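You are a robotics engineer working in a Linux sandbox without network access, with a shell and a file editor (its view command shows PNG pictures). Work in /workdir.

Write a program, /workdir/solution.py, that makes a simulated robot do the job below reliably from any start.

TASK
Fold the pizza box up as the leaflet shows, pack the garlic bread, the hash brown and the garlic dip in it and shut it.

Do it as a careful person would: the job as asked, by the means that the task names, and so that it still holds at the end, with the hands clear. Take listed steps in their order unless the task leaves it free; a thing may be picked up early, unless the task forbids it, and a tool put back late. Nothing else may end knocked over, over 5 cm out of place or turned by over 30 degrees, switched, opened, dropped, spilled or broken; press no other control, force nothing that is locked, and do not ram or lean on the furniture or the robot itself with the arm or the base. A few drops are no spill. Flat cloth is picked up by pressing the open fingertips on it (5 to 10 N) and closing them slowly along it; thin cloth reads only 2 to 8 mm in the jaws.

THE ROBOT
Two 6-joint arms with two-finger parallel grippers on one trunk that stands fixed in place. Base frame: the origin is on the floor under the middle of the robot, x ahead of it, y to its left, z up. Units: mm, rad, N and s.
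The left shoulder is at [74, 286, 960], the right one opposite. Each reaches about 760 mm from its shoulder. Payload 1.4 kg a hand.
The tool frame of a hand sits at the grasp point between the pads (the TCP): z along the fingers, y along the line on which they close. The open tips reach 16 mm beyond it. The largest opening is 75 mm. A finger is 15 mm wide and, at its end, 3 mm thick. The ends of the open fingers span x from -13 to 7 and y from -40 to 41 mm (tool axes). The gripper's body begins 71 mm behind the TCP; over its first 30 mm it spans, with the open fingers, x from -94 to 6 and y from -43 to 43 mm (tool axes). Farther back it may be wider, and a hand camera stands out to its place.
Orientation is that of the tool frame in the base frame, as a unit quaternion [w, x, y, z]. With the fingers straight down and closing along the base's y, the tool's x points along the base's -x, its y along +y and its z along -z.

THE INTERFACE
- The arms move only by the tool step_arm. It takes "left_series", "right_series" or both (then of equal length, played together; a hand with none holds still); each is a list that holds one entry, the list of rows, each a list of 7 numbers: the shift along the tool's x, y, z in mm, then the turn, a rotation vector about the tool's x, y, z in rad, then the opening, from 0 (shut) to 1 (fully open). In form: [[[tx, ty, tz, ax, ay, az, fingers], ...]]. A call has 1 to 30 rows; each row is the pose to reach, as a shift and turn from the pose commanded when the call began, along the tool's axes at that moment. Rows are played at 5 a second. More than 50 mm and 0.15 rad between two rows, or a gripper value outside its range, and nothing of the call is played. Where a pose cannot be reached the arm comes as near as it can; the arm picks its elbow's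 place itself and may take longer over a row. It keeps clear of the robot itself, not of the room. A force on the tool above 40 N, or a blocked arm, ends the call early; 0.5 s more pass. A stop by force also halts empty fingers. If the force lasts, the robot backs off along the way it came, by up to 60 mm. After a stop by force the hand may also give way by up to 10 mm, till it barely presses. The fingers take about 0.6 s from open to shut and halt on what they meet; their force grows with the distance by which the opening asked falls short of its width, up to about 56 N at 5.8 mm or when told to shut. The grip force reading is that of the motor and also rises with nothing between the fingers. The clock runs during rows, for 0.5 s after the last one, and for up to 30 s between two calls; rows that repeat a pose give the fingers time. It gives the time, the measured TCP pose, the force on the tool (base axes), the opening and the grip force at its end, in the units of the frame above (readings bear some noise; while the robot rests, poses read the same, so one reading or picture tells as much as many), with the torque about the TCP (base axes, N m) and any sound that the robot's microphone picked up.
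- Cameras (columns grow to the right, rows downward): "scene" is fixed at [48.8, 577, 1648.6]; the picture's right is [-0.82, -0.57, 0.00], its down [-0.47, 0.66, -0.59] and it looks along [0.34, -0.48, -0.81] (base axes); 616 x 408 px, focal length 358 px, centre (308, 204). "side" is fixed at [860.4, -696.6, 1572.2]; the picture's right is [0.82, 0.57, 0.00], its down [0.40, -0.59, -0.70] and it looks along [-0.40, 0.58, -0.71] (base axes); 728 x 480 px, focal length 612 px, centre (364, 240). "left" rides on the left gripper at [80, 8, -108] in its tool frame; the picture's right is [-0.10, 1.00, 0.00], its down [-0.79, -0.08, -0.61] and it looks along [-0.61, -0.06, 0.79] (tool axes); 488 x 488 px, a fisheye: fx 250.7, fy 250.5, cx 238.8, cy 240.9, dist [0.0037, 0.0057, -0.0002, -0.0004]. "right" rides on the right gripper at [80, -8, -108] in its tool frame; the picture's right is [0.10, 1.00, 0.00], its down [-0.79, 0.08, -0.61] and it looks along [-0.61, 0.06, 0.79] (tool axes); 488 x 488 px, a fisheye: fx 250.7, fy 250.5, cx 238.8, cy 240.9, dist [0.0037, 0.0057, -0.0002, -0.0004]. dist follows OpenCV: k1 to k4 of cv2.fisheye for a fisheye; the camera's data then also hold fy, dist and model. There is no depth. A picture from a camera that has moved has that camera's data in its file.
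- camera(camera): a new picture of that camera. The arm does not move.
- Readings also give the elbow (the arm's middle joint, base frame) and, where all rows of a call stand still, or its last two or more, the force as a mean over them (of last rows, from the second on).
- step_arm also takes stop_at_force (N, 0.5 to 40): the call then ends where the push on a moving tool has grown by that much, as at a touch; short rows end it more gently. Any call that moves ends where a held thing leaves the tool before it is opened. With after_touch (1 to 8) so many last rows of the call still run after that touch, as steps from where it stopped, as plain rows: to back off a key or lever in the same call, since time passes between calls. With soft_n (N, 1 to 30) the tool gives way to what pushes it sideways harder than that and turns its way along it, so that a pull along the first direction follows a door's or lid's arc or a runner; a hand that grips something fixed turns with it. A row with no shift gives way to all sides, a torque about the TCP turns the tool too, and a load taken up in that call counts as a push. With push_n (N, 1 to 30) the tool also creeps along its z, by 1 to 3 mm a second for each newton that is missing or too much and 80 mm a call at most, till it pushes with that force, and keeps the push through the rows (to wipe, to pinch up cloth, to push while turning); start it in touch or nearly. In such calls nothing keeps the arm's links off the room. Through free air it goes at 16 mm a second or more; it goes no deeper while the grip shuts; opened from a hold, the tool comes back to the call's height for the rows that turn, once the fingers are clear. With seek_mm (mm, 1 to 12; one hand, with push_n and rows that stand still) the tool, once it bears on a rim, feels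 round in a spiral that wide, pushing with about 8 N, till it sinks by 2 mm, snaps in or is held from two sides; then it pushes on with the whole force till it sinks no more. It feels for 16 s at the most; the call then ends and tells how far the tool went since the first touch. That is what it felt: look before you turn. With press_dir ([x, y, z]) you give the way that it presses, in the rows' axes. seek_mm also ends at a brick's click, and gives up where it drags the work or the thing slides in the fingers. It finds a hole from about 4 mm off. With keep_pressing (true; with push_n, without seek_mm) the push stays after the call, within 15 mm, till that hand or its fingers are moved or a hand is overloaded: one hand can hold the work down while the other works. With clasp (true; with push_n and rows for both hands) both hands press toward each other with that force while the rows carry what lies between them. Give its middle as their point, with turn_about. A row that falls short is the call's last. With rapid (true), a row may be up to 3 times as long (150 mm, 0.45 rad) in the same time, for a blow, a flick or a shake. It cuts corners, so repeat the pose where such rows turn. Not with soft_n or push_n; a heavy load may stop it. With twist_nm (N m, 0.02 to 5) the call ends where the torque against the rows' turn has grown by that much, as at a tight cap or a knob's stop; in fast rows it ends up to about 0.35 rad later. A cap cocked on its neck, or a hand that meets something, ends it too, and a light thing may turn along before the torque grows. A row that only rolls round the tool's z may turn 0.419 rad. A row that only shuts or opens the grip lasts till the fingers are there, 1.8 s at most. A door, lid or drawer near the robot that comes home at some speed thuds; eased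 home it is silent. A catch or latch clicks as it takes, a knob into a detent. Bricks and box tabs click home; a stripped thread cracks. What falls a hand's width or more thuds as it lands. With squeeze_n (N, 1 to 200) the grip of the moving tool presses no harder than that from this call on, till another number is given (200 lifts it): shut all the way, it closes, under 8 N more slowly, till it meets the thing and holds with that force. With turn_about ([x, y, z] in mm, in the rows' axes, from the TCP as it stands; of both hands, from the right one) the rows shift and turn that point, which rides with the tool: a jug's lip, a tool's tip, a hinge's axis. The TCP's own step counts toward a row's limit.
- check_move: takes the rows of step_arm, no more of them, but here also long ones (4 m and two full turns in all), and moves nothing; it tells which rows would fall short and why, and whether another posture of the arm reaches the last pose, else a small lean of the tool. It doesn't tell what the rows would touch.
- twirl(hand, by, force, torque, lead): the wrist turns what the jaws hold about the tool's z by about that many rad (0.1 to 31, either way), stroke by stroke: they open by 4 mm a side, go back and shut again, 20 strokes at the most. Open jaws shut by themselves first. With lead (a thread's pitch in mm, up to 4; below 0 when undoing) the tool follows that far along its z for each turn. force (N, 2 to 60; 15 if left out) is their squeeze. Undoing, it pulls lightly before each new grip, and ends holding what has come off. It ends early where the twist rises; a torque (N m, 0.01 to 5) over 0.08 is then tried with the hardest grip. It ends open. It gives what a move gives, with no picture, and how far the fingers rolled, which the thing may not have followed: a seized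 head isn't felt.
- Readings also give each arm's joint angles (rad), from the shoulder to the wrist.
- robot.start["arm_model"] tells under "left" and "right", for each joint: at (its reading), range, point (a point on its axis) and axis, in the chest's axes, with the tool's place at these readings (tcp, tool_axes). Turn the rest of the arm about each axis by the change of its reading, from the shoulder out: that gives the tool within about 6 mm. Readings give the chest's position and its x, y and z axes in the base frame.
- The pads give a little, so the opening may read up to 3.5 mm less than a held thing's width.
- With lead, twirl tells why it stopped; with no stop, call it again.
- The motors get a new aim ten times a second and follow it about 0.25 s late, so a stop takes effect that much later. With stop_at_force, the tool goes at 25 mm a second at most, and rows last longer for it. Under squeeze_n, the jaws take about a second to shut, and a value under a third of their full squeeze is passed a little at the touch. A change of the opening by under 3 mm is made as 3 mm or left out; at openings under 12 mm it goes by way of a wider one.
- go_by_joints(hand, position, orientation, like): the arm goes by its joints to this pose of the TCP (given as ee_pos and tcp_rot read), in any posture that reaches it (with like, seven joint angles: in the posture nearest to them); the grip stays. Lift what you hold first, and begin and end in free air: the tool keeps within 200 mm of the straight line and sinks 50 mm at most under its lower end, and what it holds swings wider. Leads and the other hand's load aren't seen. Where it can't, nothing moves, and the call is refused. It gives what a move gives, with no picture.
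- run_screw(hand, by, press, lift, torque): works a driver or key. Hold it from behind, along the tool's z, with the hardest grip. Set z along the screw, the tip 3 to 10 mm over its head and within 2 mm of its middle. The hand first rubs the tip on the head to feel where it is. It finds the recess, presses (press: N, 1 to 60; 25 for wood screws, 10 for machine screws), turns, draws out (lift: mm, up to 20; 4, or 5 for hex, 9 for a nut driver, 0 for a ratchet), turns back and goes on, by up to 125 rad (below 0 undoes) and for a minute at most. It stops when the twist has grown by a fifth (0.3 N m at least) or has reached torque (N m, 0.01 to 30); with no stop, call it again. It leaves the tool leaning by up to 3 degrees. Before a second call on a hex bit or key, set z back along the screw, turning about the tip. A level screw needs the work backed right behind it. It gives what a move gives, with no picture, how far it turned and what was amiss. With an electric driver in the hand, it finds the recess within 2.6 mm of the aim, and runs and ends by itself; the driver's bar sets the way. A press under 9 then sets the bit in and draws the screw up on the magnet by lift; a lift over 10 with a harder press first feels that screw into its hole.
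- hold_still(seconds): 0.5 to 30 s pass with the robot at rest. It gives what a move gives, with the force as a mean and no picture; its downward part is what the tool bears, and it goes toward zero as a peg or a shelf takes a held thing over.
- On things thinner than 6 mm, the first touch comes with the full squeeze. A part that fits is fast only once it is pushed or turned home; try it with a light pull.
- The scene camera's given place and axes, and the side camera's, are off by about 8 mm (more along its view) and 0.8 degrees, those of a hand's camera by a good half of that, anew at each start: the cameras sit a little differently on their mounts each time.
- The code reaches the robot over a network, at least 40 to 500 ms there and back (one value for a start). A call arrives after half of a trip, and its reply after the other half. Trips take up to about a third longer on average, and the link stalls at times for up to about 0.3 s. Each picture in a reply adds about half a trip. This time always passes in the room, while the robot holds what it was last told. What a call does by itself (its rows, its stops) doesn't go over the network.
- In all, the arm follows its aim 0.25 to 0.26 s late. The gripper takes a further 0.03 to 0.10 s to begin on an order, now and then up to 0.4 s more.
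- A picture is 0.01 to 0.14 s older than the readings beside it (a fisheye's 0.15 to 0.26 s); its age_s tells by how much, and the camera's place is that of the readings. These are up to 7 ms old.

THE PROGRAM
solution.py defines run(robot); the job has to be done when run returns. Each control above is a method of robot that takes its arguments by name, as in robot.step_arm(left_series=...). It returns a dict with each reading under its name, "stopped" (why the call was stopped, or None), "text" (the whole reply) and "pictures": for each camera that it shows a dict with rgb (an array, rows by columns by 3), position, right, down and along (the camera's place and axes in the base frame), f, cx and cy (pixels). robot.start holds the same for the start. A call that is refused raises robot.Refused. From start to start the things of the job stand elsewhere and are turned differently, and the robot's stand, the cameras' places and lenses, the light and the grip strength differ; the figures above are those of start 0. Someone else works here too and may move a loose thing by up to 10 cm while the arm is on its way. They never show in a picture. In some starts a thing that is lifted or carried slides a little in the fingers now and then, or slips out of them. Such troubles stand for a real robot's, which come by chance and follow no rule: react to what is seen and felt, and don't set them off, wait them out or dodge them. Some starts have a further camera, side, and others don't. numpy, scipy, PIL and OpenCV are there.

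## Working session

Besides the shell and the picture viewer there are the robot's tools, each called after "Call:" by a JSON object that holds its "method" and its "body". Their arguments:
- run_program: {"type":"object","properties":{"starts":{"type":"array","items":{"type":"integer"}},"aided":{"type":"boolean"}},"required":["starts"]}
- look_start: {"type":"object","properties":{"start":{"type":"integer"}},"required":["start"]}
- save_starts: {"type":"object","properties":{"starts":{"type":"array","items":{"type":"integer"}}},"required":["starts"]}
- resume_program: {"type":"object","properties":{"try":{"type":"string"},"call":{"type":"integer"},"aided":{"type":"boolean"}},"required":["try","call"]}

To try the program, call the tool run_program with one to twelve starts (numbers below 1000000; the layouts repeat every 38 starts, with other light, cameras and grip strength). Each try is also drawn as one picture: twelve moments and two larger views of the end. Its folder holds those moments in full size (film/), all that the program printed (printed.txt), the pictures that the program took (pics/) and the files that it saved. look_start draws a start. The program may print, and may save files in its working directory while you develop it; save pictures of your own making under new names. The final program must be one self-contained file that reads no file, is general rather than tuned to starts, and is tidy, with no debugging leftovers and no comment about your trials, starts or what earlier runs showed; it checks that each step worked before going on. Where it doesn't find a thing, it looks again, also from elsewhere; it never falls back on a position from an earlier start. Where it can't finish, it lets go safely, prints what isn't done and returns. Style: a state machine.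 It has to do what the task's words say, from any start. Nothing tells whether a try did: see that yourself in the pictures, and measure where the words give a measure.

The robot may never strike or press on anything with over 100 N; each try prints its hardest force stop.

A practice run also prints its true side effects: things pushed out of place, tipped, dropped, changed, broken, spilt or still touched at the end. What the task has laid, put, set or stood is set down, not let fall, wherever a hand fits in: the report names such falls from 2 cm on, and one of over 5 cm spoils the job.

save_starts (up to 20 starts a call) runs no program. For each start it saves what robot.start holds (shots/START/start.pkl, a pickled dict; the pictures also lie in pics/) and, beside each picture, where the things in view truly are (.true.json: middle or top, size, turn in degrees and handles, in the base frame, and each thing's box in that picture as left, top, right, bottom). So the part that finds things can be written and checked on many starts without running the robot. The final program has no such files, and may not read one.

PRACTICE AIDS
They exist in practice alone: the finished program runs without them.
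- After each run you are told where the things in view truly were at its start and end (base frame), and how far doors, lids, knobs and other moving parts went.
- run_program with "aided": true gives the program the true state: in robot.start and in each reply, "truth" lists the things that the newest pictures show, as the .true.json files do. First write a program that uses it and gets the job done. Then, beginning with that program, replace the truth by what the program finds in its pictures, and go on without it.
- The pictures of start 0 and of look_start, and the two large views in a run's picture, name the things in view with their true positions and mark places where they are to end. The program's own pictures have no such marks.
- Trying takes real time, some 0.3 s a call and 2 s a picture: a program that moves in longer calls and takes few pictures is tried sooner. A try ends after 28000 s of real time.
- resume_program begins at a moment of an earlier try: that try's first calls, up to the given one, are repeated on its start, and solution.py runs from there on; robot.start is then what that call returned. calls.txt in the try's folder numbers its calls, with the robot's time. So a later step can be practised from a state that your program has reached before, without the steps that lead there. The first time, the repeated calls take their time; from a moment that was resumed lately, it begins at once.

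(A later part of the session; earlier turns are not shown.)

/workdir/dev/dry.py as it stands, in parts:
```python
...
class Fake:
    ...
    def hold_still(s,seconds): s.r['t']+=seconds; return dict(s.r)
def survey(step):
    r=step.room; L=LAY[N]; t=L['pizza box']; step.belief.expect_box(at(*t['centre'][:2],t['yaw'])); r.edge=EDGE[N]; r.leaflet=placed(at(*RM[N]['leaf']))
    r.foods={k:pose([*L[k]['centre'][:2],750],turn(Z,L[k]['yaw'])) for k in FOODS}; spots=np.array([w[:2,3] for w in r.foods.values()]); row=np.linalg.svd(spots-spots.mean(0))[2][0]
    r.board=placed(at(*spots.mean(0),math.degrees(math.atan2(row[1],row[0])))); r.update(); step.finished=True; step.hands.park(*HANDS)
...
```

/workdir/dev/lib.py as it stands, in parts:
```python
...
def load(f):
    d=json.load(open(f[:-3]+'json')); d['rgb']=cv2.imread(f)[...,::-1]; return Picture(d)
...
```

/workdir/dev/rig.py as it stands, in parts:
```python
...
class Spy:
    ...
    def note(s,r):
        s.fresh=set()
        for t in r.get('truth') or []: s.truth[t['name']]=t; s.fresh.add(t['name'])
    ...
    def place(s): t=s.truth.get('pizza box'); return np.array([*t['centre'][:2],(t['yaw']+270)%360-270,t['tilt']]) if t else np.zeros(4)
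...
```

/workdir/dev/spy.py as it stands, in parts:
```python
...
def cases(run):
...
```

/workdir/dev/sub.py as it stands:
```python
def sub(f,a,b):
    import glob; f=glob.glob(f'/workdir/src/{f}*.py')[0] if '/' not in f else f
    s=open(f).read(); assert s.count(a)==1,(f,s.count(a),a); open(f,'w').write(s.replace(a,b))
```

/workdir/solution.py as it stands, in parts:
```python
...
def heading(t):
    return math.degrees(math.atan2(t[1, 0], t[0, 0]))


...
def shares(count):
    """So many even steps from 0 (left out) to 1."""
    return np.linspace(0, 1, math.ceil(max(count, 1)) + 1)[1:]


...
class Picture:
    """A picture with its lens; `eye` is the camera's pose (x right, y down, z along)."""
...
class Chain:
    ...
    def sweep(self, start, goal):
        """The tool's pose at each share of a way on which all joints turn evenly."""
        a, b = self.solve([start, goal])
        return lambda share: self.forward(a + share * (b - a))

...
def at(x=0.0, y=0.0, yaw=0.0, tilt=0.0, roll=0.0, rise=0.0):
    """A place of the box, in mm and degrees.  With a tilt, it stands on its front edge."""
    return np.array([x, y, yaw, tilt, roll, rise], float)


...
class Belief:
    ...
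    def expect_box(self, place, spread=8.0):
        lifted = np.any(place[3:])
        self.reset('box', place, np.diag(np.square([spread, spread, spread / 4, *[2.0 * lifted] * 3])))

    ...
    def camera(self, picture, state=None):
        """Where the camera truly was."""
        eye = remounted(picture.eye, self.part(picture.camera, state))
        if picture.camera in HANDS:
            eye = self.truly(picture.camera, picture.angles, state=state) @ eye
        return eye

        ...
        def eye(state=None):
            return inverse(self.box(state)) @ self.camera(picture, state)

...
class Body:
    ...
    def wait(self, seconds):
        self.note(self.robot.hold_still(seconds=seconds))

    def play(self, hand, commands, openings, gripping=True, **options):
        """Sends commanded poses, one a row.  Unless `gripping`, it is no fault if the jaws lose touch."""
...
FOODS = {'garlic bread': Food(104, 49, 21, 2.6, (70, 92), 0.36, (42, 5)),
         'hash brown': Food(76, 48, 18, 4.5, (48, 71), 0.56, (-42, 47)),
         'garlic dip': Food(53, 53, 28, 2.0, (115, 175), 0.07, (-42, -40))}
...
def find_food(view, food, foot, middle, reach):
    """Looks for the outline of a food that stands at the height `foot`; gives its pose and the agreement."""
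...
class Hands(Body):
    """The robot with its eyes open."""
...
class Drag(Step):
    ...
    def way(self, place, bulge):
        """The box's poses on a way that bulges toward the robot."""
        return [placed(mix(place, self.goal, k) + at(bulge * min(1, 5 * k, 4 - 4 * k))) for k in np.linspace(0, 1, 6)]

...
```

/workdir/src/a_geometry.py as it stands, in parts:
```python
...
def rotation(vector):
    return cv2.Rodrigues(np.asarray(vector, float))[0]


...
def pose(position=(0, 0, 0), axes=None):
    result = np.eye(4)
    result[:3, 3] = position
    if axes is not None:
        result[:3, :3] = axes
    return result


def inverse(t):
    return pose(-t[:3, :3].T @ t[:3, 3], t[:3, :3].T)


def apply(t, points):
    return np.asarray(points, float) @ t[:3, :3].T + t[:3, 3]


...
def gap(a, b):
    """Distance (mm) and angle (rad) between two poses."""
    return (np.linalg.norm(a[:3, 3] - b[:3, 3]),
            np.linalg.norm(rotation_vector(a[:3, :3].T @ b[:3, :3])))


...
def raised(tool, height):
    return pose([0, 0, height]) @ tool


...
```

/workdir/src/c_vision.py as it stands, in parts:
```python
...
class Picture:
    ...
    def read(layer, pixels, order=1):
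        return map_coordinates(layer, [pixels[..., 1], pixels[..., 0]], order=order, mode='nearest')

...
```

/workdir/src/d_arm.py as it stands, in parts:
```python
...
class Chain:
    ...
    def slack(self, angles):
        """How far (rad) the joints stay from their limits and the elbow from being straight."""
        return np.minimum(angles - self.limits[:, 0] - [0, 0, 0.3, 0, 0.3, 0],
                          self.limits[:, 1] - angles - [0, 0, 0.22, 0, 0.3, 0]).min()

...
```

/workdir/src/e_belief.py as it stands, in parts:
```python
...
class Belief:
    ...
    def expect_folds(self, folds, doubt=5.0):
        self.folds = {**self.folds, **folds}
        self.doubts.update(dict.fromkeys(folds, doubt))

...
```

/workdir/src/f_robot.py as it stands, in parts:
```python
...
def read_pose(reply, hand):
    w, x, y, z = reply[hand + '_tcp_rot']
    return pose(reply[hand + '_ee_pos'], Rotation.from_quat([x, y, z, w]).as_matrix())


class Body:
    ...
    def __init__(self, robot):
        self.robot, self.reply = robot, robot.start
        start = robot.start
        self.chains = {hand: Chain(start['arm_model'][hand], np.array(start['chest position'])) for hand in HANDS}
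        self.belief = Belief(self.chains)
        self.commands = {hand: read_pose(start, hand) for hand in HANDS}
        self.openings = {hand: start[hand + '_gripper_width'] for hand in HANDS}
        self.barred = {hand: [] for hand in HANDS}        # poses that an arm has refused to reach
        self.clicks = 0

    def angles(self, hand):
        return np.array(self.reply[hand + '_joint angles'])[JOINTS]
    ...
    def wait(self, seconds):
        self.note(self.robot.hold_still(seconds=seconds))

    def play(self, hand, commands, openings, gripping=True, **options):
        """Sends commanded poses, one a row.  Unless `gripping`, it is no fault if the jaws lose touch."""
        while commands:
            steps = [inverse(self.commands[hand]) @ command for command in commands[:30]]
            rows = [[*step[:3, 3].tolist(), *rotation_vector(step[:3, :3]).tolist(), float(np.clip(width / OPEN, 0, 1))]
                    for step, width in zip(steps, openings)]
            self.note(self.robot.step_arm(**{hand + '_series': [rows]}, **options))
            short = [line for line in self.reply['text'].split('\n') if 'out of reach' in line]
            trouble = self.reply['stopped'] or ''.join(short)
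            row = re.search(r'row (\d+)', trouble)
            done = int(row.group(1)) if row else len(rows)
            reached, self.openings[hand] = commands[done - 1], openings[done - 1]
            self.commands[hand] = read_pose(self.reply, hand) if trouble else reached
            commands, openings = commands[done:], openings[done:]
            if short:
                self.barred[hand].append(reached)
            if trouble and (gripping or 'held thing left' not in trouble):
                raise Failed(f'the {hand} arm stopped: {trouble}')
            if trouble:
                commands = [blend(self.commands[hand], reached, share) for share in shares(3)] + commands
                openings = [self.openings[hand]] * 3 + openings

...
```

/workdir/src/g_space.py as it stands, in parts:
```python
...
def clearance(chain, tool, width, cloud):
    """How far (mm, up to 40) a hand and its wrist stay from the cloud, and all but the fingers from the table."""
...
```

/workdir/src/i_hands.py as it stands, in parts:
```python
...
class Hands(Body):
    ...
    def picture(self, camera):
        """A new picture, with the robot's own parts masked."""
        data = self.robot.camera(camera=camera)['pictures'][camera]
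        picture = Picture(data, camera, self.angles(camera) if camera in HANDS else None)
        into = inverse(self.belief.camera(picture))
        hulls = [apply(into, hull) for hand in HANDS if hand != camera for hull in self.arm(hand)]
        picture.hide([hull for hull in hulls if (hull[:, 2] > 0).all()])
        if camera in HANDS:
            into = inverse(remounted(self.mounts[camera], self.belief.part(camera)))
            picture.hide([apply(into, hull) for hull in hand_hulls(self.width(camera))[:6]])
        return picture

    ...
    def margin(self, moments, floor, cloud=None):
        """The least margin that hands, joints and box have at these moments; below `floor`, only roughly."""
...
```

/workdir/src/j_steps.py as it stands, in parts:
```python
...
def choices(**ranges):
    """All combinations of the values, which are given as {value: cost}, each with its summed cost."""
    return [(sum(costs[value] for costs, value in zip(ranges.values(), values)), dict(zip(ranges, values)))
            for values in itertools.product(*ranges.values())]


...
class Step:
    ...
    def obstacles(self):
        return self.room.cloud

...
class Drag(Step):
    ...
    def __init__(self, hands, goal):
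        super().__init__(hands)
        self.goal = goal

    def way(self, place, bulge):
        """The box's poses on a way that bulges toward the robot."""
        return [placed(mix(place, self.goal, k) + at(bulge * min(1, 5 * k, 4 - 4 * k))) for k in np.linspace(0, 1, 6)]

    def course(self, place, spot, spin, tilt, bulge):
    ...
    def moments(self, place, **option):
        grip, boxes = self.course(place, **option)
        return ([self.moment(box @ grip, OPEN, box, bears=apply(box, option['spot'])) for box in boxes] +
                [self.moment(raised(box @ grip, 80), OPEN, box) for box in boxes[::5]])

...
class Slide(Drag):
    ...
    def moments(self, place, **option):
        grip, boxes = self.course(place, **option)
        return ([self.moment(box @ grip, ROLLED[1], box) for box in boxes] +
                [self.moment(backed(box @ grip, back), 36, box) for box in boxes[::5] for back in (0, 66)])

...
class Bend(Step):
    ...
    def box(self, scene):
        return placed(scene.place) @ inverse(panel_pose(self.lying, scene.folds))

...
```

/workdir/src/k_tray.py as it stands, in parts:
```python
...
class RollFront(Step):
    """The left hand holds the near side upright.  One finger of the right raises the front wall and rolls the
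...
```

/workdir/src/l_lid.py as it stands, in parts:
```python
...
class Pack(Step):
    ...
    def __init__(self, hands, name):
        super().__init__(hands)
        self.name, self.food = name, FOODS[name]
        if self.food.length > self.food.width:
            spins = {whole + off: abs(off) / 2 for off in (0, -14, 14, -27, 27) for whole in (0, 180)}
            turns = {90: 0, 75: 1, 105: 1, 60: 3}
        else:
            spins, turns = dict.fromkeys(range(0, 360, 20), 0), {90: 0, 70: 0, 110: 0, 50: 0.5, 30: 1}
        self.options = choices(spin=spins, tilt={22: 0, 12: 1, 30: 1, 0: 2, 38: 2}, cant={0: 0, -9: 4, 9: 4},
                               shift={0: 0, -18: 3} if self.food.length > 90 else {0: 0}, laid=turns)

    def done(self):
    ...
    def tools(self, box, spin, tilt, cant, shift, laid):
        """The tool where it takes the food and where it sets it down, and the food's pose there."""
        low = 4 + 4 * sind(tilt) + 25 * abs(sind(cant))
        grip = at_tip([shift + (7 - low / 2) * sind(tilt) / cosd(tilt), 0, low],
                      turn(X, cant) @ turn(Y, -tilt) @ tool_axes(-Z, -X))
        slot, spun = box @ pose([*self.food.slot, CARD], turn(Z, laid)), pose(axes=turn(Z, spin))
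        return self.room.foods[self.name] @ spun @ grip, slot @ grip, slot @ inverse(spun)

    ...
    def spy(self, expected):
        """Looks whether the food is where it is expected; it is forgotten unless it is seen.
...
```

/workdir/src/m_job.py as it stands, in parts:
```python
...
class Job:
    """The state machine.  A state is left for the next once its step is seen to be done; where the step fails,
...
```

View /workdir/view/a.png

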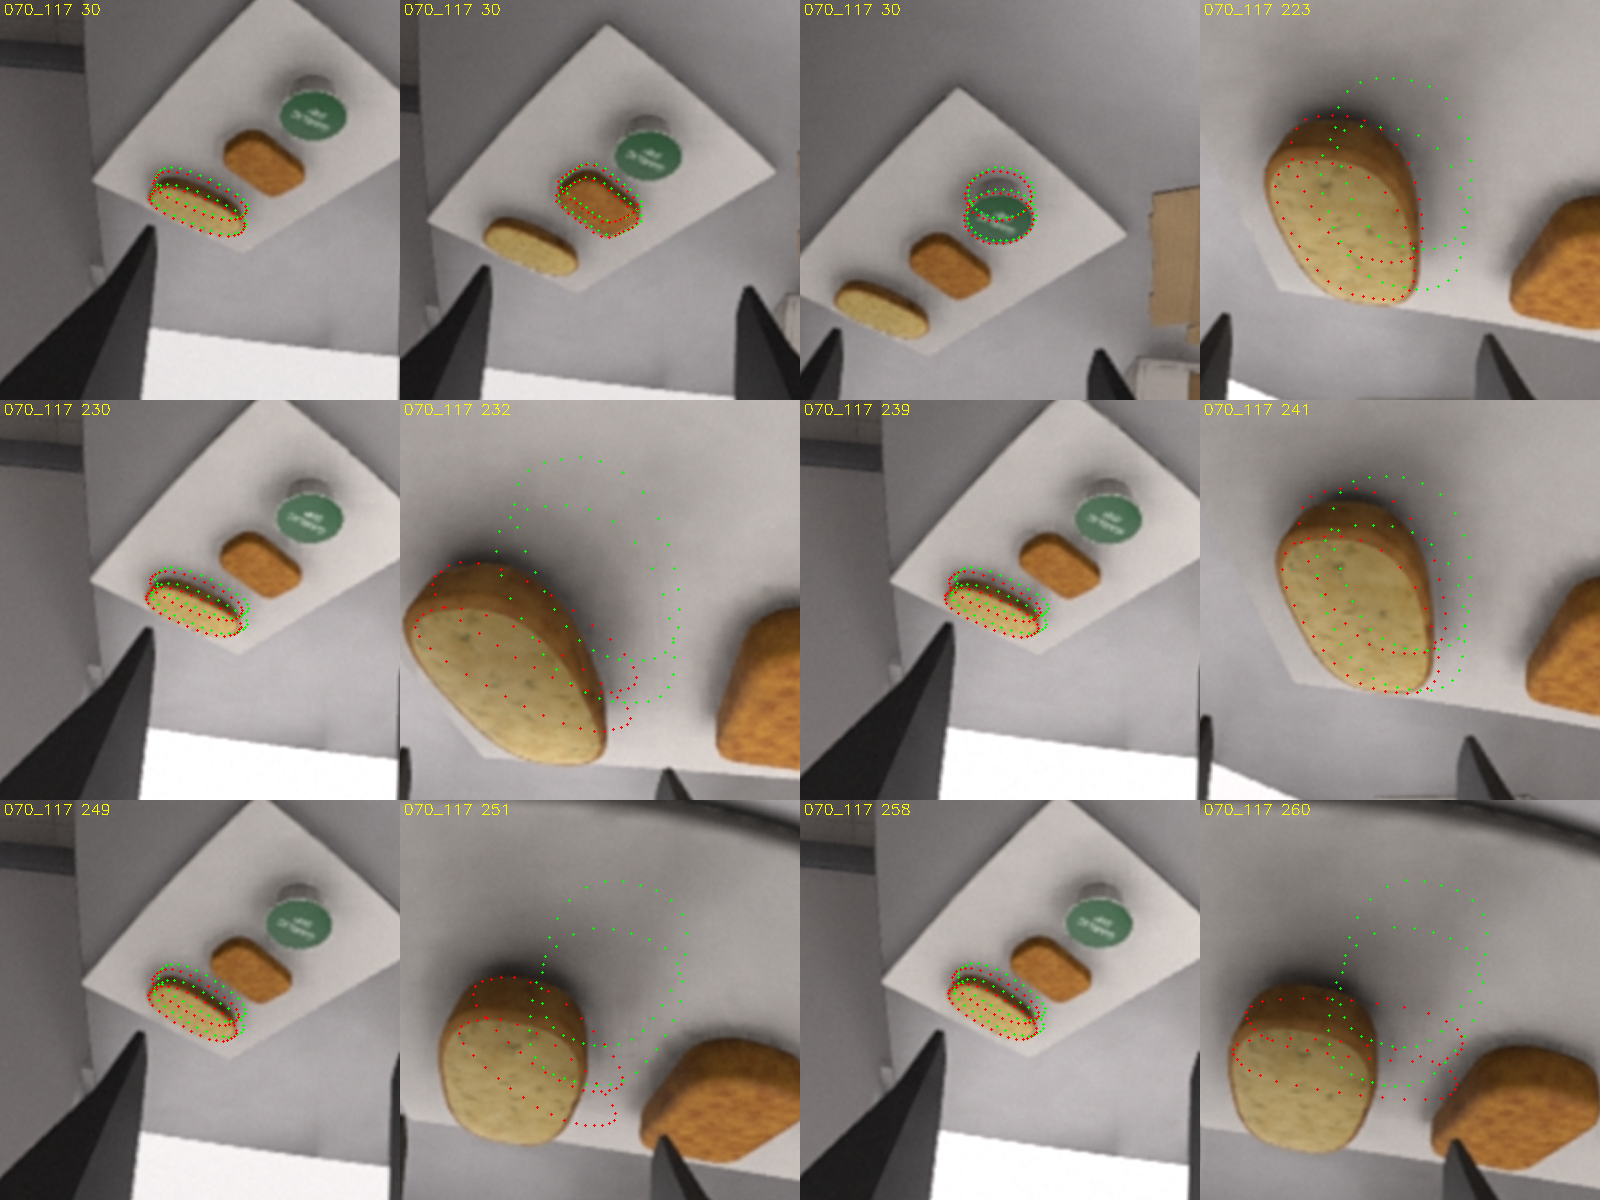

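```bash
cd /workdir && python3 - <<'P'
exec(open('/workdir/dev/lib.py').read())
exec(open('/workdir/dev/spy.py').read().split("if __name__")[0])
np.set_printoptions(precision=2)
for run in ('070_117','069_41'):
    D=pickle.load(open(glob.glob(f'runs/{run[:3]}_start{run[4:]}')[0]+'/log.pkl','rb')); log={e['n']:e for e in D['log']}
    snap=pickle.loads(D['snaps'][max(D['snaps'])]); mount=snap['hands']['mounts']['right']
    for c in cases(run):
        if c['name']!='garlic bread': continue
        n=c['n']; R=log[n-1]['reply']; j=json.load(open(c['file'][:-3]+'json'))
        g=gap(read_pose(R,'right')@mount,c['pic'].eye)
        print(run,n,'moved since reply %.1f mm %.2f deg'%(g[0],math.degrees(g[1])),'age',j.get('age_s'),np.array(R['right_joint angles']),'t',R['t'],log[n]['reply'].get('t'),len(log[n-1]['kw']['right_series'][0]), np.array(R['right_force']))
print(log[217]['reply'])
print(log[216]['reply']['text'])
P
```

```text
070_117 30 moved since reply 0.4 mm 0.11 deg age 0.254 [ 0.14  0.12  0.    1.61  0.99  1.56 -0.04] t 52.5 None 9 [ 0.7 -0.3  0.2]
070_117 223 moved since reply 2.3 mm 0.38 deg age 0.227 [-0.05  1.23  0.    0.55  0.79  1.12 -0.93] t 629.1 None 13 [-3.3  0.6  1. ]
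070_117 230 moved since reply 0.3 mm 0.07 deg age 0.252 [ 0.15  0.11  0.    1.61  1.    1.57 -0.04] t 645.0 None 7 [-1.4  0.4 -0.5]
070_117 232 moved since reply 0.6 mm 0.32 deg age 0.227 [-0.    1.27  0.    0.49  0.72  1.25 -0.71] t 649.8 None 9 [-3.4 -0.4  0.7]
070_117 239 moved since reply 0.5 mm 0.16 deg age 0.225 [ 0.15  0.11  0.    1.62  0.99  1.57 -0.03] t 665.5 None 7 [-0.6  0.1  0.4]
070_117 241 moved since reply 1.8 mm 0.28 deg age 0.225 [-0.04  1.22  0.    0.58  0.73  1.16 -0.85] t 669.8 None 9 [-3.5  1.   1.1]
070_117 249 moved since reply 0.4 mm 0.08 deg age 0.246 [ 0.17  0.11  0.    1.61  1.    1.59 -0.02] t 688.5 None 7 [-0.3  0.1 -0.4]
070_117 251 moved since reply 0.9 mm 0.24 deg age 0.231 [-0.04  1.26  0.    0.48  0.84  1.1  -1.  ] t 692.4 None 9 [-4.4 -0.1 -1.2]
070_117 258 moved since reply 0.4 mm 0.09 deg age 0.227 [ 0.17  0.11  0.    1.61  1.    1.59 -0.02] t 709.1 None 7 [-0.9 -0.1 -1.2]
070_117 260 moved since reply 3.3 mm 0.78 deg age 0.239 [-0.04  1.27  0.    0.44  0.86  1.1  -1.  ] t 713.3 None 9 [-3.9  0.3  0.3]
069_41 30 moved since reply 0.2 mm 0.19 deg age 0.191 [ 0.14  0.15  0.    1.56  1.    1.55 -0.03] t 49.6 None 9 [0.6 0.6 1.2]
069_41 217 moved since reply 0.4 mm 0.25 deg age 0.191 [-0.    1.19  0.    0.64  0.67  1.23 -0.74] t 630.0 None 13 [-2.2 -0.1  0.2]
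069_41 226 moved since reply 0.5 mm 0.15 deg age 0.171 [ 0.16  0.14  0.    1.59  1.    1.57 -0.02] t 650.3 None 7 [-1.1  0.2 -0.3]
069_41 228 moved since reply 0.8 mm 0.18 deg age 0.184 [-0.05  1.16  0.    0.71  0.69  1.14 -0.89] t 653.6 None 9 [-3.   0.2  0.3]
069_41 233 moved since reply 0.7 mm 0.15 deg age 0.178 [ 0.85  0.64  0.    1.69  0.11  1.39 -0.48] t 667.0 None 13 [-0.6 -0.3 -1.6]
{'stopped': None, 'text': 'taken', 'taken': ''}
t: 630.0
left_ee_pos: [244.9, 477.2, 999.1]
left_tcp_rot: [-0.025, -0.021, 0.999, -0.012]
left_force: [-0.4, -0.1, -0.6]
left_moment: [-0.04, -0.01, 0.01]
left_gripper_width: 75.1
left_gripper_force: 0.0
left_joint angles: [-0.658, 0.12, 0.0, 1.632, 1.443, 1.581, -0.616]
left_elbow: [101.0, 332.0, 1221.7]
right_ee_pos: [694.9, -273.9, 840.3]
right_tcp_rot: [0.348, -0.386, 0.854, 0.039]
right_force: [-2.2, -0.1, 0.2]
right_moment: [0.02, -0.02, -0.02]
right_gripper_width: 75.1
right_gripper_force: 0.0
right_joint angles: [-0.003, 1.19, 0.0, 0.641, 0.67, 1.225, -0.737]
right_elbow: [325.1, -300.9, 1057.9]
right joints allow a turn about the tool's z of: [0.349, -1.222]
chest position: [-0.1, 0.1, 960.2]
chest axes: [[1.0, 0.0, 0.0], [0.0, 1.0, 0.0], [0.0, 0.0, 1.0]]
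```

```bash
cd /workdir && python3 - <<'P'
exec(open('/workdir/dev/lib.py').read())
D=pickle.load(open('runs/070_start117/log.pkl','rb')); log={e['n']:e for e in D['log']}
P={n:read_pose(log[n]['reply'],'right').tolist() for n in (229,231,250,240)}
src=''.join(open(f).read() for f in sorted(glob.glob('src/*.py')))
open('solution.py','w').write(src+f'''
P={P}
def run(robot):
    h=Hands(robot); h.belief.expect_box(at(490,150,30))
    def go(T,extra):
        a=h.commands['right']; way=h.chains['right'].sweep(a,np.array(T)); cs=[way(s) for s in shares(9)]; cs+=[cs[-1]]*extra
        t=h.reply['t']; h.play('right',cs,[75]*len(cs)); print('took',round(h.reply['t']-t,2),'for',len(cs),'rows',np.round(gap(read_pose(h.reply,'right'),np.array(T)),3))
    for n,extra in ((231,1),(250,1),(231,3),(250,4)):
        go(P[229],1); go(P[n],extra)
        for k in range(3):
            d=robot.camera(camera='right')['pictures']['right']; p=Picture(d)
            W,sc=find_food((p,p.eye),FOODS['garlic bread'],750,(703,-275),72); print(n,extra,k,np.round(W[:2,3]),round(heading(W)),round(sc,2),np.round(p.eye[:3,3],1),d.get('age_s'))
            if k==1: h.wait(1)
''')
P
```

```text
(no output)
```

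Call:
{"method": "run_program", "body": {"starts": [117], "aided": true}}

```text
start 117: the program ran to its end; ended at 31 s after 24 calls; force stops 0; side effects: none; picture: runs/071_start117/film.png
truly, at the start (base frame, mm): pizza box middle [490.0, 150.0, 741.0], turned 30.0 degrees; garlic bread middle [703.0, -275.0, 760.0], turned -115.0 degrees; pizza box inside top [489.0, 152.0, 743.0], turned 30.0 degrees; hash brown middle [629.0, -223.0, 759.0], turned -125.0 degrees; garlic dip middle [546.0, -201.0, 764.0], turned -107.0 degrees; pizza box left side middle [381.0, 88.0, 741.0], turned to 0.0 degrees (shut 90.0, open 0.0); pizza box left back ear middle [317.0, 201.0, 741.0], turned to 0.0 degrees (shut 90.0, open 0.0); pizza box back wall middle [425.0, 264.0, 741.0], turned to -0.0 degrees (shut 90.0, open 0.0); pizza box left front ear middle [446.0, -27.0, 741.0], turned to -0.0 degrees (shut 90.0, open 0.0); pizza box left lid wing middle [261.0, 319.0, 741.0], turned to 0.0 degrees (shut 90.0, open 0.0); pizza box lid middle [363.0, 373.0, 741.0], turned to 0.0 degrees (shut 90.0, open 0.0); pizza box front wall middle [554.0, 36.0, 741.0], turned to -0.0 degrees (shut 90.0, open 0.0); order board middle [628.0, -234.0, 745.0], turned -119.0 degrees; pizza box wall top middle [568.0, 13.0, 741.0], turned to 0.0 degrees (shut 90.0, open 0.0); pizza box inner wall middle [581.0, -11.0, 741.0], turned to 0.0 degrees (shut 90.0, open 0.0); pizza box right side middle [599.0, 212.0, 741.0], turned to 0.0 degrees (shut 90.0, open 0.0)
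truly, at the end (base frame, mm): pizza box middle [490.0, 150.0, 741.0], turned 30.0 degrees; garlic bread middle [703.0, -275.0, 760.0], turned -115.0 degrees; pizza box inside top [489.0, 152.0, 743.0], turned 30.0 degrees; hash brown middle [629.0, -223.0, 759.0], turned -125.0 degrees; garlic dip middle [546.0, -201.0, 764.0], turned -107.0 degrees; order board middle [628.0, -234.0, 745.0], turned -119.0 degrees; pizza box left side middle [381.0, 88.0, 741.0], turned to 0.0 degrees (shut 90.0, open 0.0); pizza box left back ear middle [317.0, 201.0, 741.0], turned to 0.0 degrees (shut 90.0, open 0.0); pizza box back wall middle [425.0, 264.0, 741.0], turned to -0.0 degrees (shut 90.0, open 0.0); pizza box left front ear middle [446.0, -27.0, 741.0], turned to -0.0 degrees (shut 90.0, open 0.0); pizza box left lid wing middle [261.0, 319.0, 741.0], turned to 0.0 degrees (shut 90.0, open 0.0); pizza box inner wall middle [581.0, -11.0, 741.0], turned to 0.0 degrees (shut 90.0, open 0.0); pizza box wall top middle [568.0, 13.0, 741.0], turned to 0.0 degrees (shut 90.0, open 0.0); pizza box lid middle [363.0, 373.0, 741.0], turned to 0.0 degrees (shut 90.0, open 0.0); pizza box front wall middle [554.0, 36.0, 741.0], turned to -0.0 degrees (shut 90.0, open 0.0); pizza box right side middle [599.0, 212.0, 741.0], turned to 0.0 degrees (shut 90.0, open 0.0)
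truly, parts that move: pizza box left side turns from 90 (shut) to 0 (open) degrees: 0 at the start, 0 to 0 on the way, 0 at the end; pizza box left back ear turns from 90 (shut) to 0 (open) degrees: 0 at the start, 0 to 0 on the way, 0 at the end; pizza box back wall turns from 90 (shut) to 0 (open) degrees: -0 at the start, -0 to -0 on the way, -0 at the end; pizza box left front ear turns from 90 (shut) to 0 (open) degrees: -0 at the start, -0 to -0 on the way, -0 at the end; pizza box left lid wing turns from 90 (shut) to 0 (open) degrees: 0 at the start, 0 to 0 on the way, 0 at the end; pizza box lid turns from 90 (shut) to 0 (open) degrees: 0 at the start, 0 to 0 on the way, 0 at the end; pizza box front wall turns from 90 (shut) to 0 (open) degrees: -0 at the start, -0 to -0 on the way, -0 at the end; pizza box wall top turns from 90 (shut) to 0 (open) degrees: 0 at the start, 0 to 0 on the way, 0 at the end
took 2.6 for 10 rows [1.192 0.007]
took 2.8 for 10 rows [4.941 0.013]
231 1 0 [ 775. -242.] -40 0.44 [ 610.7 -365.   871.6] 0.258
231 1 1 [ 796. -236.] -30 0.36 [ 610.4 -365.   871.7] 0.245
231 1 2 [ 730. -262.] 66 0.91 [ 611.1 -365.   873. ] 0.24
took 2.8 for 10 rows [3.537 0.007]
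took 2.6 for 10 rows [1.749 0.007]
250 1 0 [ 760. -227.] 76 0.6 [ 619.6 -395.4  875.7] 0.238
250 1 1 [ 756. -230.] 74 0.6 [ 619.5 -395.4  875.7] 0.253
250 1 2 [ 723. -258.] 66 0.94 [ 620.  -395.4  877. ] 0.235
took 2.8 for 10 rows [3.239 0.005]
took 3.0 for 12 rows [1.192 0.006]
231 3 0 [ 770. -244.] 88 0.58 [ 609.2 -362.2  874.5] 0.248
231 3 1 [ 750. -252.] 74 0.66 [ 609.2 -362.2  874.4] 0.245
231 3 2 [ 727. -262.] 68 0.92 [ 610.  -362.3  875.7] 0.227
took 2.9 for 10 rows [4.25  0.006]
took 3.2 for 13 rows [1.64  0.009]
250 4 0 [ 723. -256.] 66 0.95 [ 618.5 -394.7  877.2] 0.248
250 4 1 [ 723. -256.] 66 0.95 [ 618.5 -394.7  877.2] 0.226
250 4 2 [ 723. -256.] 68 0.95 [ 618.6 -394.7  877.3] 0.241
```

```bash
cd /workdir && python3 - <<'P'
exec(open('dev/sub.py').read())
sub('f_', """        self.clicks = 0

""", """        self.clicks, self.at_rest = 0, True

""")
sub('f_', """        self.note(self.robot.hold_still(seconds=seconds))
""", """        self.note(self.robot.hold_still(seconds=seconds))
        self.at_rest = True
""")
sub('f_', """        while commands:
            steps""", """        self.at_rest = False
        while commands:
            steps""")
sub('i_', '''        """A new picture, with the robot's own parts masked."""
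''', '''        """A new picture, with the robot's own parts masked.  Pictures lag, so the arms rest first."""
        if not self.at_rest:
            self.wait(0.6)
''')
P
cat dev/dry.py
```

```text
"""dry run: a robot that just follows its rows.  dry.py [-v] layouts"""
import os; os.environ['OMP_NUM_THREADS']=os.environ['OPENBLAS_NUM_THREADS']='1'
exec(open('/workdir/dev/lib.py').read())
LAY=pickle.load(open('/workdir/dev/layouts.pkl','rb')); RM=pickle.load(open('/workdir/dev/room.pkl','rb'))
EDGE={i:e for e,l in {310:(3,4,6,11,14,18,26,27,28,36),260:(0,5,9,10,12,13,19,21,25,31,33,37),210:(2,7,15,16,17,20,30,32,34,35),160:(1,8,22,23,24,29)}.items() for i in l}
class Fake:
    class Refused(Exception): pass
    def __init__(s,n):
        s.start=pickle.load(open(f'/workdir/shots/{n}/start.pkl','rb')); s.r=dict(s.start); s.ch={h:Chain(s.start['arm_model'][h],np.array(s.start['chest position'])) for h in HANDS}; s.worst=9
    def step_arm(s,**kw):
        for h in HANDS:
            if h+'_series' in kw:
                rows=np.array(kw[h+'_series'][0]); json.dumps(kw); T0=read_pose(s.r,h); Ts=[T0]+[T0@pose(r[:3],rotation(r[3:6])) for r in rows]
                assert len(rows)<=30 and all(gap(a,b)[0]<=50 and gap(a,b)[1]<=.15 for a,b in zip(Ts,Ts[1:])),'row too long'
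                k=s.ch[h].slack(s.ch[h].solve(np.array(Ts)))
                if k<-0.01: OUT.append('LIMIT %s %s %.2f'%(STATE[0],h,k)+str(np.minimum(s.ch[h].solve(np.array(Ts))-s.ch[h].limits[:,0],s.ch[h].limits[:,1]-s.ch[h].solve(np.array(Ts))).min(0).round(2).tolist()))
                T=Ts[-1]; q=Rotation.from_matrix(T[:3,:3]).as_quat(); a=s.ch[h].solve([T])[0]
                s.r.update({h+'_ee_pos':T[:3,3],h+'_tcp_rot':[q[3],*q[:3]],h+'_gripper_width':max(2.2,rows[-1,6]*75),h+'_joint angles':np.insert(a,2,0),'t':s.r['t']+.2*len(rows)+.8,'text':'click'})
        return dict(s.r)
    def hold_still(s,seconds): s.r['t']+=seconds; return dict(s.r)
def survey(step):
    r=step.room; L=LAY[N]; t=L['pizza box']; step.belief.expect_box(at(*t['centre'][:2],t['yaw'])); r.edge=EDGE[N]; r.leaflet=placed(at(*RM[N]['leaf']))
    r.foods={k:pose([*L[k]['centre'][:2],750],turn(Z,L[k]['yaw'])) for k in FOODS}; spots=np.array([w[:2,3] for w in r.foods.values()]); row=np.linalg.svd(spots-spots.mean(0))[2][0]
    r.board=placed(at(*spots.mean(0),math.degrees(math.atan2(row[1],row[0])))); r.update(); step.finished=True; step.hands.park(*HANDS)
Survey.run=survey; Hands.look=lambda *a:True; Hands.picture=lambda *a:None; Hands.recognise=lambda *a:True; Body.expect_width=lambda *a:None
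def spy_(step,near): step.room.note_food(step.name,near,step.belief.box())
Pack.spy=spy_; choose0=Step.choose; DEPTH=[0]; STATE=['']
def why(step,place,option):
    M=step.moments(place,**option); h=step.hands
    return [(m.hand[0],round(100*h.belief.slack(m.hand,m.tool)),round(clearance(h.chains[m.hand],m.tool,m.width,np.vstack([step.obstacles(),box_cloud(m.box,m.folds,m.touching)]))),round(h.room.box_margin(m.box,m.folds,m.held)),*([round(m.bears[0]-h.room.edge-6)] if m.bears is not None else [])) for m in M]
def choose(step,moving=None):
    DEPTH[0]+=1; t=time.time()
    try: c=choose0(step,moving)
    finally: DEPTH[0]-=1
    if not DEPTH[0]:
        if c is None:
            p=step.station if step.station is not None else step.belief.place(); o=max(step.options,key=lambda o:step.hands.margin(step.moments(p,**o[1]),-99,step.obstacles()))[1]
            OUT.append(f'NONE {STATE[0]} {type(step).__name__} {p[:4]} {o} {why(step,p,o)}'); raise KeyboardInterrupt
        m=step.hands.margin(step.moments(step.belief.place() if c[1] is None else c[1],**c[0]),-99,step.obstacles()); cost=[a for a,o in step.options if o is c[0]][0]
        if V: OUT.append(' '.join(map(str,('\n ',STATE[0],'|',type(step).__name__,*c[0].values(),'' if c[1] is None else 'GO %s'%c[1][:4],'m%.0f'%m,'%.1fs'%(time.time()-t)))))
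        elif c[1] is None and (m<5 or cost>=5): OUT.append('%s:m%.0f/c%.0f'%(STATE[0].replace(' the','')+('(%s)'%type(step).__name__ if isinstance(step,(Drag,Carry)) else ''),m,cost))
        MOVES[0]+=c[1] is not None
    return c
Step.choose=choose; adv0=Job.advance
def advance(job,state): STATE[0]=state; return adv0(job,state)
Job.advance=advance
if __name__=='__main__':
    V='-v' in sys.argv
    for N in [int(a) for a in sys.argv[1:] if a!='-v']:
        OUT=[]; MOVES=[0]; fake=Fake(N); t0=time.time(); job=Job(fake); job.withdraw=lambda:None
        import io; buf=io.StringIO()
        with contextlib.redirect_stdout(buf), contextlib.suppress(KeyboardInterrupt): job.run()
        print(N,'e%d'%EDGE[N],'t%.0f moves %d cpu %.0f'%(fake.r['t'],MOVES[0],time.time()-t0),*OUT,buf.getvalue().replace('The box is folded, packed and shut.','OK').strip(),flush=True)
```

```bash
cd /workdir && cat > dev/farfood.py <<'P'
exec(open('/workdir/dev/dry.py').read().split("if __name__")[0])
N=3; OUT=[]; MOVES=[0]; V=False
fake=Fake(N); job=Job(fake); survey(job.steps['survey']); h=job.hands; b=h.belief
b.expect_box(at(365,125,-15)); b.expect_folds({**RollFront.TRAY,'back ear-':83,'back ear+':83,'back':26,'lid':9,'flap':77,'wing-':92,'wing+':92})
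st=job.steps['pack the garlic bread']; W0=h.room.foods['garlic bread'].copy(); box=b.box()
for far in (0,15,30):
    h.room.foods['garlic bread']=pose([far,0,0])@W0; res=[]
    for spin,tilt,cant,shift in itertools.product((0,-14,-27),(30,38,45,52),(0,-5,-9,-13),(0,-18,-26)):
        o=dict(spin=spin,tilt=tilt,cant=cant,shift=shift,laid=90); take,put,_=st.tools(box,**o)
        sl=min(100*b.slack('right',t) for t in (take,raised(take,67)))
        if sl>0:
            cl=clearance(h.chains['right'],take,70,st.obstacles())
            pm=max((h.margin(st.moments(b.place(),**{**o,'laid':l})[2:],-99,st.obstacles()),l) for l in (90,75,105,60))
            res.append((spin,tilt,cant,shift,round(sl),round(cl),round(pm[0]),pm[1]))
    print(far,res)
P
python3 dev/farfood.py
```

```text
0 []
15 []
30 []
```

```bash
cd /workdir && sed -i 's/o=dict(spin=spin,/o=dict(spin=spin+180,/' dev/farfood.py && python3 dev/farfood.py
```

```text
0 [(0, 52, -13, 0, 8, 7, -4, 90), (0, 52, -13, -18, 20, 7, 0, 105), (0, 52, -13, -26, 24, 7, 0, 105), (-14, 38, -9, -26, 14, 22, 10, 90), (-14, 38, -13, 0, 10, 15, 9, 105), (-14, 38, -13, -18, 35, 19, 10, 105), (-14, 38, -13, -26, 42, 21, 10, 90), (-14, 45, -5, -18, 14, 22, 10, 90), (-14, 45, -5, -26, 24, 23, 10, 90), (-14, 45, -9, 0, 24, 16, 0, 90), (-14, 45, -9, -18, 41, 21, 10, 90), (-14, 45, -9, -26, 47, 23, 10, 90), (-14, 45, -13, 0, 46, 14, 2, 105), (-14, 45, -13, -18, 58, 19, 10, 90), (-14, 45, -13, -26, 63, 21, 10, 90), (-14, 52, 0, -18, 18, 5, -2, 90), (-14, 52, 0, -26, 27, 5, -2, 90), (-14, 52, -5, 0, 33, 6, -6, 90), (-14, 52, -5, -18, 47, 6, -1, 90), (-14, 52, -5, -26, 51, 6, -1, 90), (-14, 52, -9, 0, 51, 6, -5, 90), (-14, 52, -9, -18, 58, 6, -1, 105), (-14, 52, -9, -26, 57, 6, -1, 105), (-14, 52, -13, 0, 63, 7, -4, 90), (-14, 52, -13,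 -18, 61, 7, 0, 105), (-14, 52, -13, -26, 60, 7, 0, 105), (-27, 30, -13, -26, 20, 10, 10, 105), (-27, 38, -5, -18, 20, 13, 10, 90), (-27, 38, -5, -26, 32, 12, 10, 90), (-27, 38, -9, 0, 10, 12, 7, 105), (-27, 38, -9, -18, 40, 12, 10, 90), (-27, 38, -9, -26, 49, 11, 10, 90), (-27, 38, -13, 0, 35, 10, 9, 105), (-27, 38, -13, -18, 55, 10, 10, 105), (-27, 38, -13, -26, 62, 10, 10, 90), (-27, 45, 0, 0, 12, 14, -2, 90), (-27, 45, 0, -18, 40, 13, 6, 90), (-27, 45, 0, -26, 48, 13, 9, 75), (-27, 45, -5, 0, 39, 12, 0, 90), (-27, 45, -5, -18, 57, 10, 10, 90), (-27, 45, -5, -26, 63, 12, 10, 90), (-27, 45, -9, 0, 53, 11, 0, 90), (-27, 45, -9, -18, 68, 9, 10, 90), (-27, 45, -9, -26, 74, 11, 10, 90), (-27, 45, -13, 0, 65, 10, 2, 105), (-27, 45, -13, -18, 78, 7, 10, 90), (-27, 45, -13, -26, 83, 10, 10, 90), (-27, 52, 0, 0, 53, 5, -8, 90), (-27, 52, 0, -18, 66, 5, -2, 90), (-27, 52, 0, -26, 65, 5, -2, 90), (-27, 52, -5, 0, 67, 6, -6, 90), (-27, 52, -5, -18, 72, 6, -1, 90), (-27, 52, -5, -26, 71, 6, -1, 90), (-27, 52, -9, 0, 76, 6, -5, 90), (-27, 52, -9, -18, 76, 6, -1, 105), (-27, 52, -9, -26, 75, 6, -1, 105), (-27, 52, -13, 0, 82, 7, -4, 90), (-27, 52, -13, -18, 81, 7, 0, 105), (-27, 52, -13, -26, 80, 7, 0, 105)]
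15 [(-14, 38, -13, -26, 10, 28, 10, 90), (-14, 45, -9, -18, 7, 23, 10, 90), (-14, 45, -9, -26, 20, 23, 10, 90), (-14, 45, -13, 0, 18, 21, 2, 105), (-14, 45, -13, -18, 38, 24, 10, 90), (-14, 45, -13, -26, 44, 24, 10, 90), (-14, 52, -5, -18, 20, 6, -1, 90), (-14, 52, -5, -26, 28, 6, -1, 90), (-14, 52, -9, 0, 27, 6, -5, 90), (-14, 52, -9, -18, 43, 6, -1, 105), (-14, 52, -9, -26, 48, 6, -1, 105), (-14, 52, -13, 0, 47, 7, -4, 90), (-14, 52, -13, -18, 58, 7, 0, 105), (-14, 52, -13, -26, 60, 7, 0, 105), (-27, 38, -9, -18, 4, 17, 10, 90), (-27, 38, -9, -26, 24, 16, 10, 90), (-27, 38, -13, -18, 33, 15, 10, 105), (-27, 38, -13, -26, 43, 15, 10, 90), (-27, 45, 0, -18, 2, 20, 6, 90), (-27, 45, 0, -26, 22, 18, 9, 75), (-27, 45, -5, -18, 36, 18, 10, 90), (-27, 45, -5, -26, 45, 17, 10, 90), (-27, 45, -9, 0, 31, 16, 0, 90), (-27, 45, -9, -18, 51, 15, 10, 90), (-27, 45, -9, -26, 58, 15, 10, 90), (-27, 45, -13, 0, 47, 14, 2, 105), (-27, 45, -13, -18, 63, 13, 10, 90), (-27, 45, -13, -26, 69, 14, 10, 90), (-27, 52, 0, 0, 31, 5, -8, 90), (-27, 52, 0, -18, 50, 5, -2, 90), (-27, 52, 0, -26, 57, 5, -2, 90), (-27, 52, -5, 0, 49, 6, -6, 90), (-27, 52, -5, -18, 64, 6, -1, 90), (-27, 52, -5, -26, 70, 6, -1, 90), (-27, 52, -9, 0, 61, 6, -5, 90), (-27, 52, -9, -18, 74, 6, -1, 105), (-27, 52, -9, -26, 76, 6, -1, 105), (-27, 52, -13, 0, 70, 7, -4, 90), (-27, 52, -13, -18, 81, 7, 0, 105), (-27, 52, -13, -26, 80, 7, 0, 105)]
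30 [(-14, 45, -13, -26, 15, 24, 10, 90), (-14, 52, -9, -18, 12, 6, -1, 105), (-14, 52, -9, -26, 23, 6, -1, 105), (-14, 52, -13, 0, 20, 7, -4, 90), (-14, 52, -13, -18, 38, 7, 0, 105), (-14, 52, -13, -26, 44, 7, 0, 105), (-27, 38, -13, -26, 12, 20, 10, 90), (-27, 45, -5, -26, 17, 22, 10, 90), (-27, 45, -9, -18, 28, 21, 10, 90), (-27, 45, -9, -26, 38, 20, 10, 90), (-27, 45, -13, 0, 19, 19, 2, 105), (-27, 45, -13, -18, 45, 19, 10, 90), (-27, 45, -13, -26, 53, 18, 10, 90), (-27, 52, 0, -18, 26, 5, -2, 90), (-27, 52, 0, -26, 37, 5, -2, 90), (-27, 52, -5, 0, 24, 6, -6, 90), (-27, 52, -5, -18, 46, 6, -1, 90), (-27, 52, -5, -26, 54, 6, -1, 90), (-27, 52, -9, 0, 41, 6, -5, 90), (-27, 52, -9, -18, 58, 6, -1, 105), (-27, 52, -9, -26, 65, 6, -1, 105), (-27, 52, -13, 0, 54, 7, -4, 90), (-27, 52, -13, -18, 69, 7, 0, 105), (-27, 52, -13, -26, 74, 7, 0, 105)]
```

```bash
cd /workdir && python3 - <<'P'
exec(open('dev/sub.py').read())
sub('l_', """        self.options = choices(spin=spins, tilt={22: 0, 12: 1, 30: 1, 0: 2, 38: 2}, cant={0: 0, -9: 4, 9: 4},
                               shift={0: 0, -18: 3} if self.food.length > 90 else {0: 0}, laid=turns)
""", """        self.options = choices(spin=spins, tilt={22: 0, 12: 1, 30: 1, 0: 2, 38: 2, 45: 4},
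                               cant={0: 0, -5: 2, 5: 2, -9: 5, 9: 5},
                               shift={0: 0, -18: 3, -26: 6} if self.food.length > 90 else {0: 0}, laid=turns)
""")
P
cat > dev/drags.py <<'P'
exec(open('/workdir/dev/lib.py').read())
for d in sys.argv[1:]:
    D=pickle.load(open(glob.glob(f'/workdir/runs/{d[:3]}_start{d[4:]}')[0]+'/log.pkl','rb')); L=D['log']
    for a,e in zip(L,L[1:]):
        if e['name']=='step_arm' and 'left_series' in e['kw'] and 'squeeze_n' not in e['kw'] and a['name']=='camera':
            R=np.array(e['kw']['left_series'][0])
            if (R[:,6]==1).all() and len(R)>10 and 'pizza box' in a['true']:
                nx=[x for x in L if x['n']>e['n'] and x['name']=='camera'][0]; A,B=a['true']['pizza box'],nx['true']['pizza box']
                pr=[x for x in L if x['n']<e['n'] and x['name']!='camera'][-1]['reply']; T=read_pose(pr,'left'); M=T@pose(R[-1,:3],rotation(R[-1,3:6]))@inverse(T)
                p=np.array(A['centre']); want=apply(M,p)-p; got=np.array(B['centre'])-p
                if np.linalg.norm(want[:2])>3 or abs(heading(M))>2: print(d,e['n'],e['state'][:22].ljust(22),'want',want[:2],'%.0f'%heading(M),' got',got[:2],'%.0f'%(B['yaw']-A['yaw']))
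P
python3 dev/drags.py 066_35 067_15 067_9 069_41 069_61 070_98 070_117
```

```text
066_35 202 fold the flap          want [37.   3.8] 9  got [16. -3.] 4
067_15 34 lift the near ear      want [ -6.6 154.9] 16  got [-12. 149.] 15
067_15 51 lift the far ear       want [-41.7  -1.3] 2  got [-42.  -2.] 1
067_15 100 fold the far back ear  want [-37.4 -52.9] 12  got [-41. -49.] 11
067_15 197 fold the flap          want [ -8.3 -27.5] 0  got [ -2. -11.] 0
067_9 40 start the near side    want [-47.3  88.1] -33  got [-61.  85.] -27
067_9 110 raise the front wall   want [-33.6 -17.5] 1  got [-33. -15.] 0
067_9 129 crease the rim         want [-26.5 -34.7] 17  got [-33. -32.] 13
067_9 142 roll the front wall ov want [71.7  0.1] -12  got [64.  0.] -10
067_9 201 fold the flap          want [13.9  5.9] 9  got [10.  0.] 3
067_9 205 fold the flap          want [4.4 7.3] 6  got [0. 0.] 0
067_9 209 fold the flap          want [3.6 5.4] 5  got [0. 0.] 0
067_9 216 fold the flap          want [4.3 6.4] 5  got [3. 0.] 1
067_9 220 fold the flap          want [0.8 4.5] 4  got [7. 1.] 2
069_41 40 start the near side    want [-72.4 285.1] -52  got [-72. 293.] -49
069_41 51 lift the far ear       want [ -33.2 -114.2] 20  got [ -36. -114.] 18
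069_41 93 fold the near front ea want [ 22.4 -38.7] 5  got [ 18. -38.] 4
069_41 118 raise the front wall   want [-45.2 -12.3] -5  got [-43.  -8.] -3
069_41 145 roll the front wall ov want [59.8 -2.6] -1  got [56. -2.] -1
069_61 38 lift the near ear      want [113.6 401.6] -7  got [ 86. 367.] -6
069_61 56 lift the far ear       want [-39.5 -95. ] -7  got [-43. -91.] -7
069_61 82 fold the near side     want [ 12.3 -63.8] 1  got [ 11. -60.] 1
070_98 34 lift the near ear      want [ 41.4 163.6] 10  got [ 35. 164.] 8
070_98 44 start the near side    want [-38.8  -3.9] 1  got [-42.  -5.] 1
070_98 55 lift the far ear       want [-34.1 -89.1] -0  got [-37. -90.] 0
070_98 118 raise the front wall   want [13.7 47.4] -2  got [12. 47.] -2
070_98 137 crease the rim         want [-17.6  -3.5] 7  got [-22.  -2.] 5
070_98 150 roll the front wall ov want [4.7 0.8] -6  got [0. 1.] 0
070_98 154 roll the front wall ov want [ 7.2 -0.3] -6  got [0. 0.] 0
070_98 158 roll the front wall ov want [ 6.7 -0.7] -6  got [0. 0.] 0
070_117 40 start the near side    want [-74.8 286. ] -52  got [-75. 293.] -49
070_117 51 lift the far ear       want [ -35.3 -115.5] 20  got [ -38. -119.] 19
070_117 93 fold the near front ea want [ 28.9 -32.7] 2  got [ 26. -32.] 2
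070_117 104 fold the far back ear  want [-58.4  -1.6] 0  got [-56.  -3.] 0
070_117 115 fold the near back ear want [58.2 -0.2] -1  got [58.  1.] -1
070_117 126 raise the front wall   want [-65.9 -10.3] -3  got [-62.  -9.] -3
070_117 153 roll the front wall ov want [ 58.8 -31.9] 16  got [ 54. -32.] 14
```

```bash
cd /workdir && python3 - <<'P'
exec(open('dev/sub.py').read())
sub('j_', """        self.goal = goal

    def way(self, place, bulge):
""", """        self.goal = goal
        if np.linalg.norm((goal - self.belief.place())[:2]) < 25:        # the box turns along only while it slides
            self.options = [(cost + 3 * (option['bulge'] == 0), option) for cost, option in self.options]

    def way(self, place, bulge):
""")
P
time python3 dev/dry.py 3 36 37 6 2>&1 | tail -5; dev/mk
```

```text
3 e310 t548 moves 8 cpu 10 pack garlic bread:m10/c16 OK
36 e310 t538 moves 8 cpu 9 OK
37 e260 t528 moves 5 cpu 6 OK
6 e310 t537 moves 8 cpu 9 OK
real	0m34.211s
user	0m34.059s
sys	0m0.116s
```

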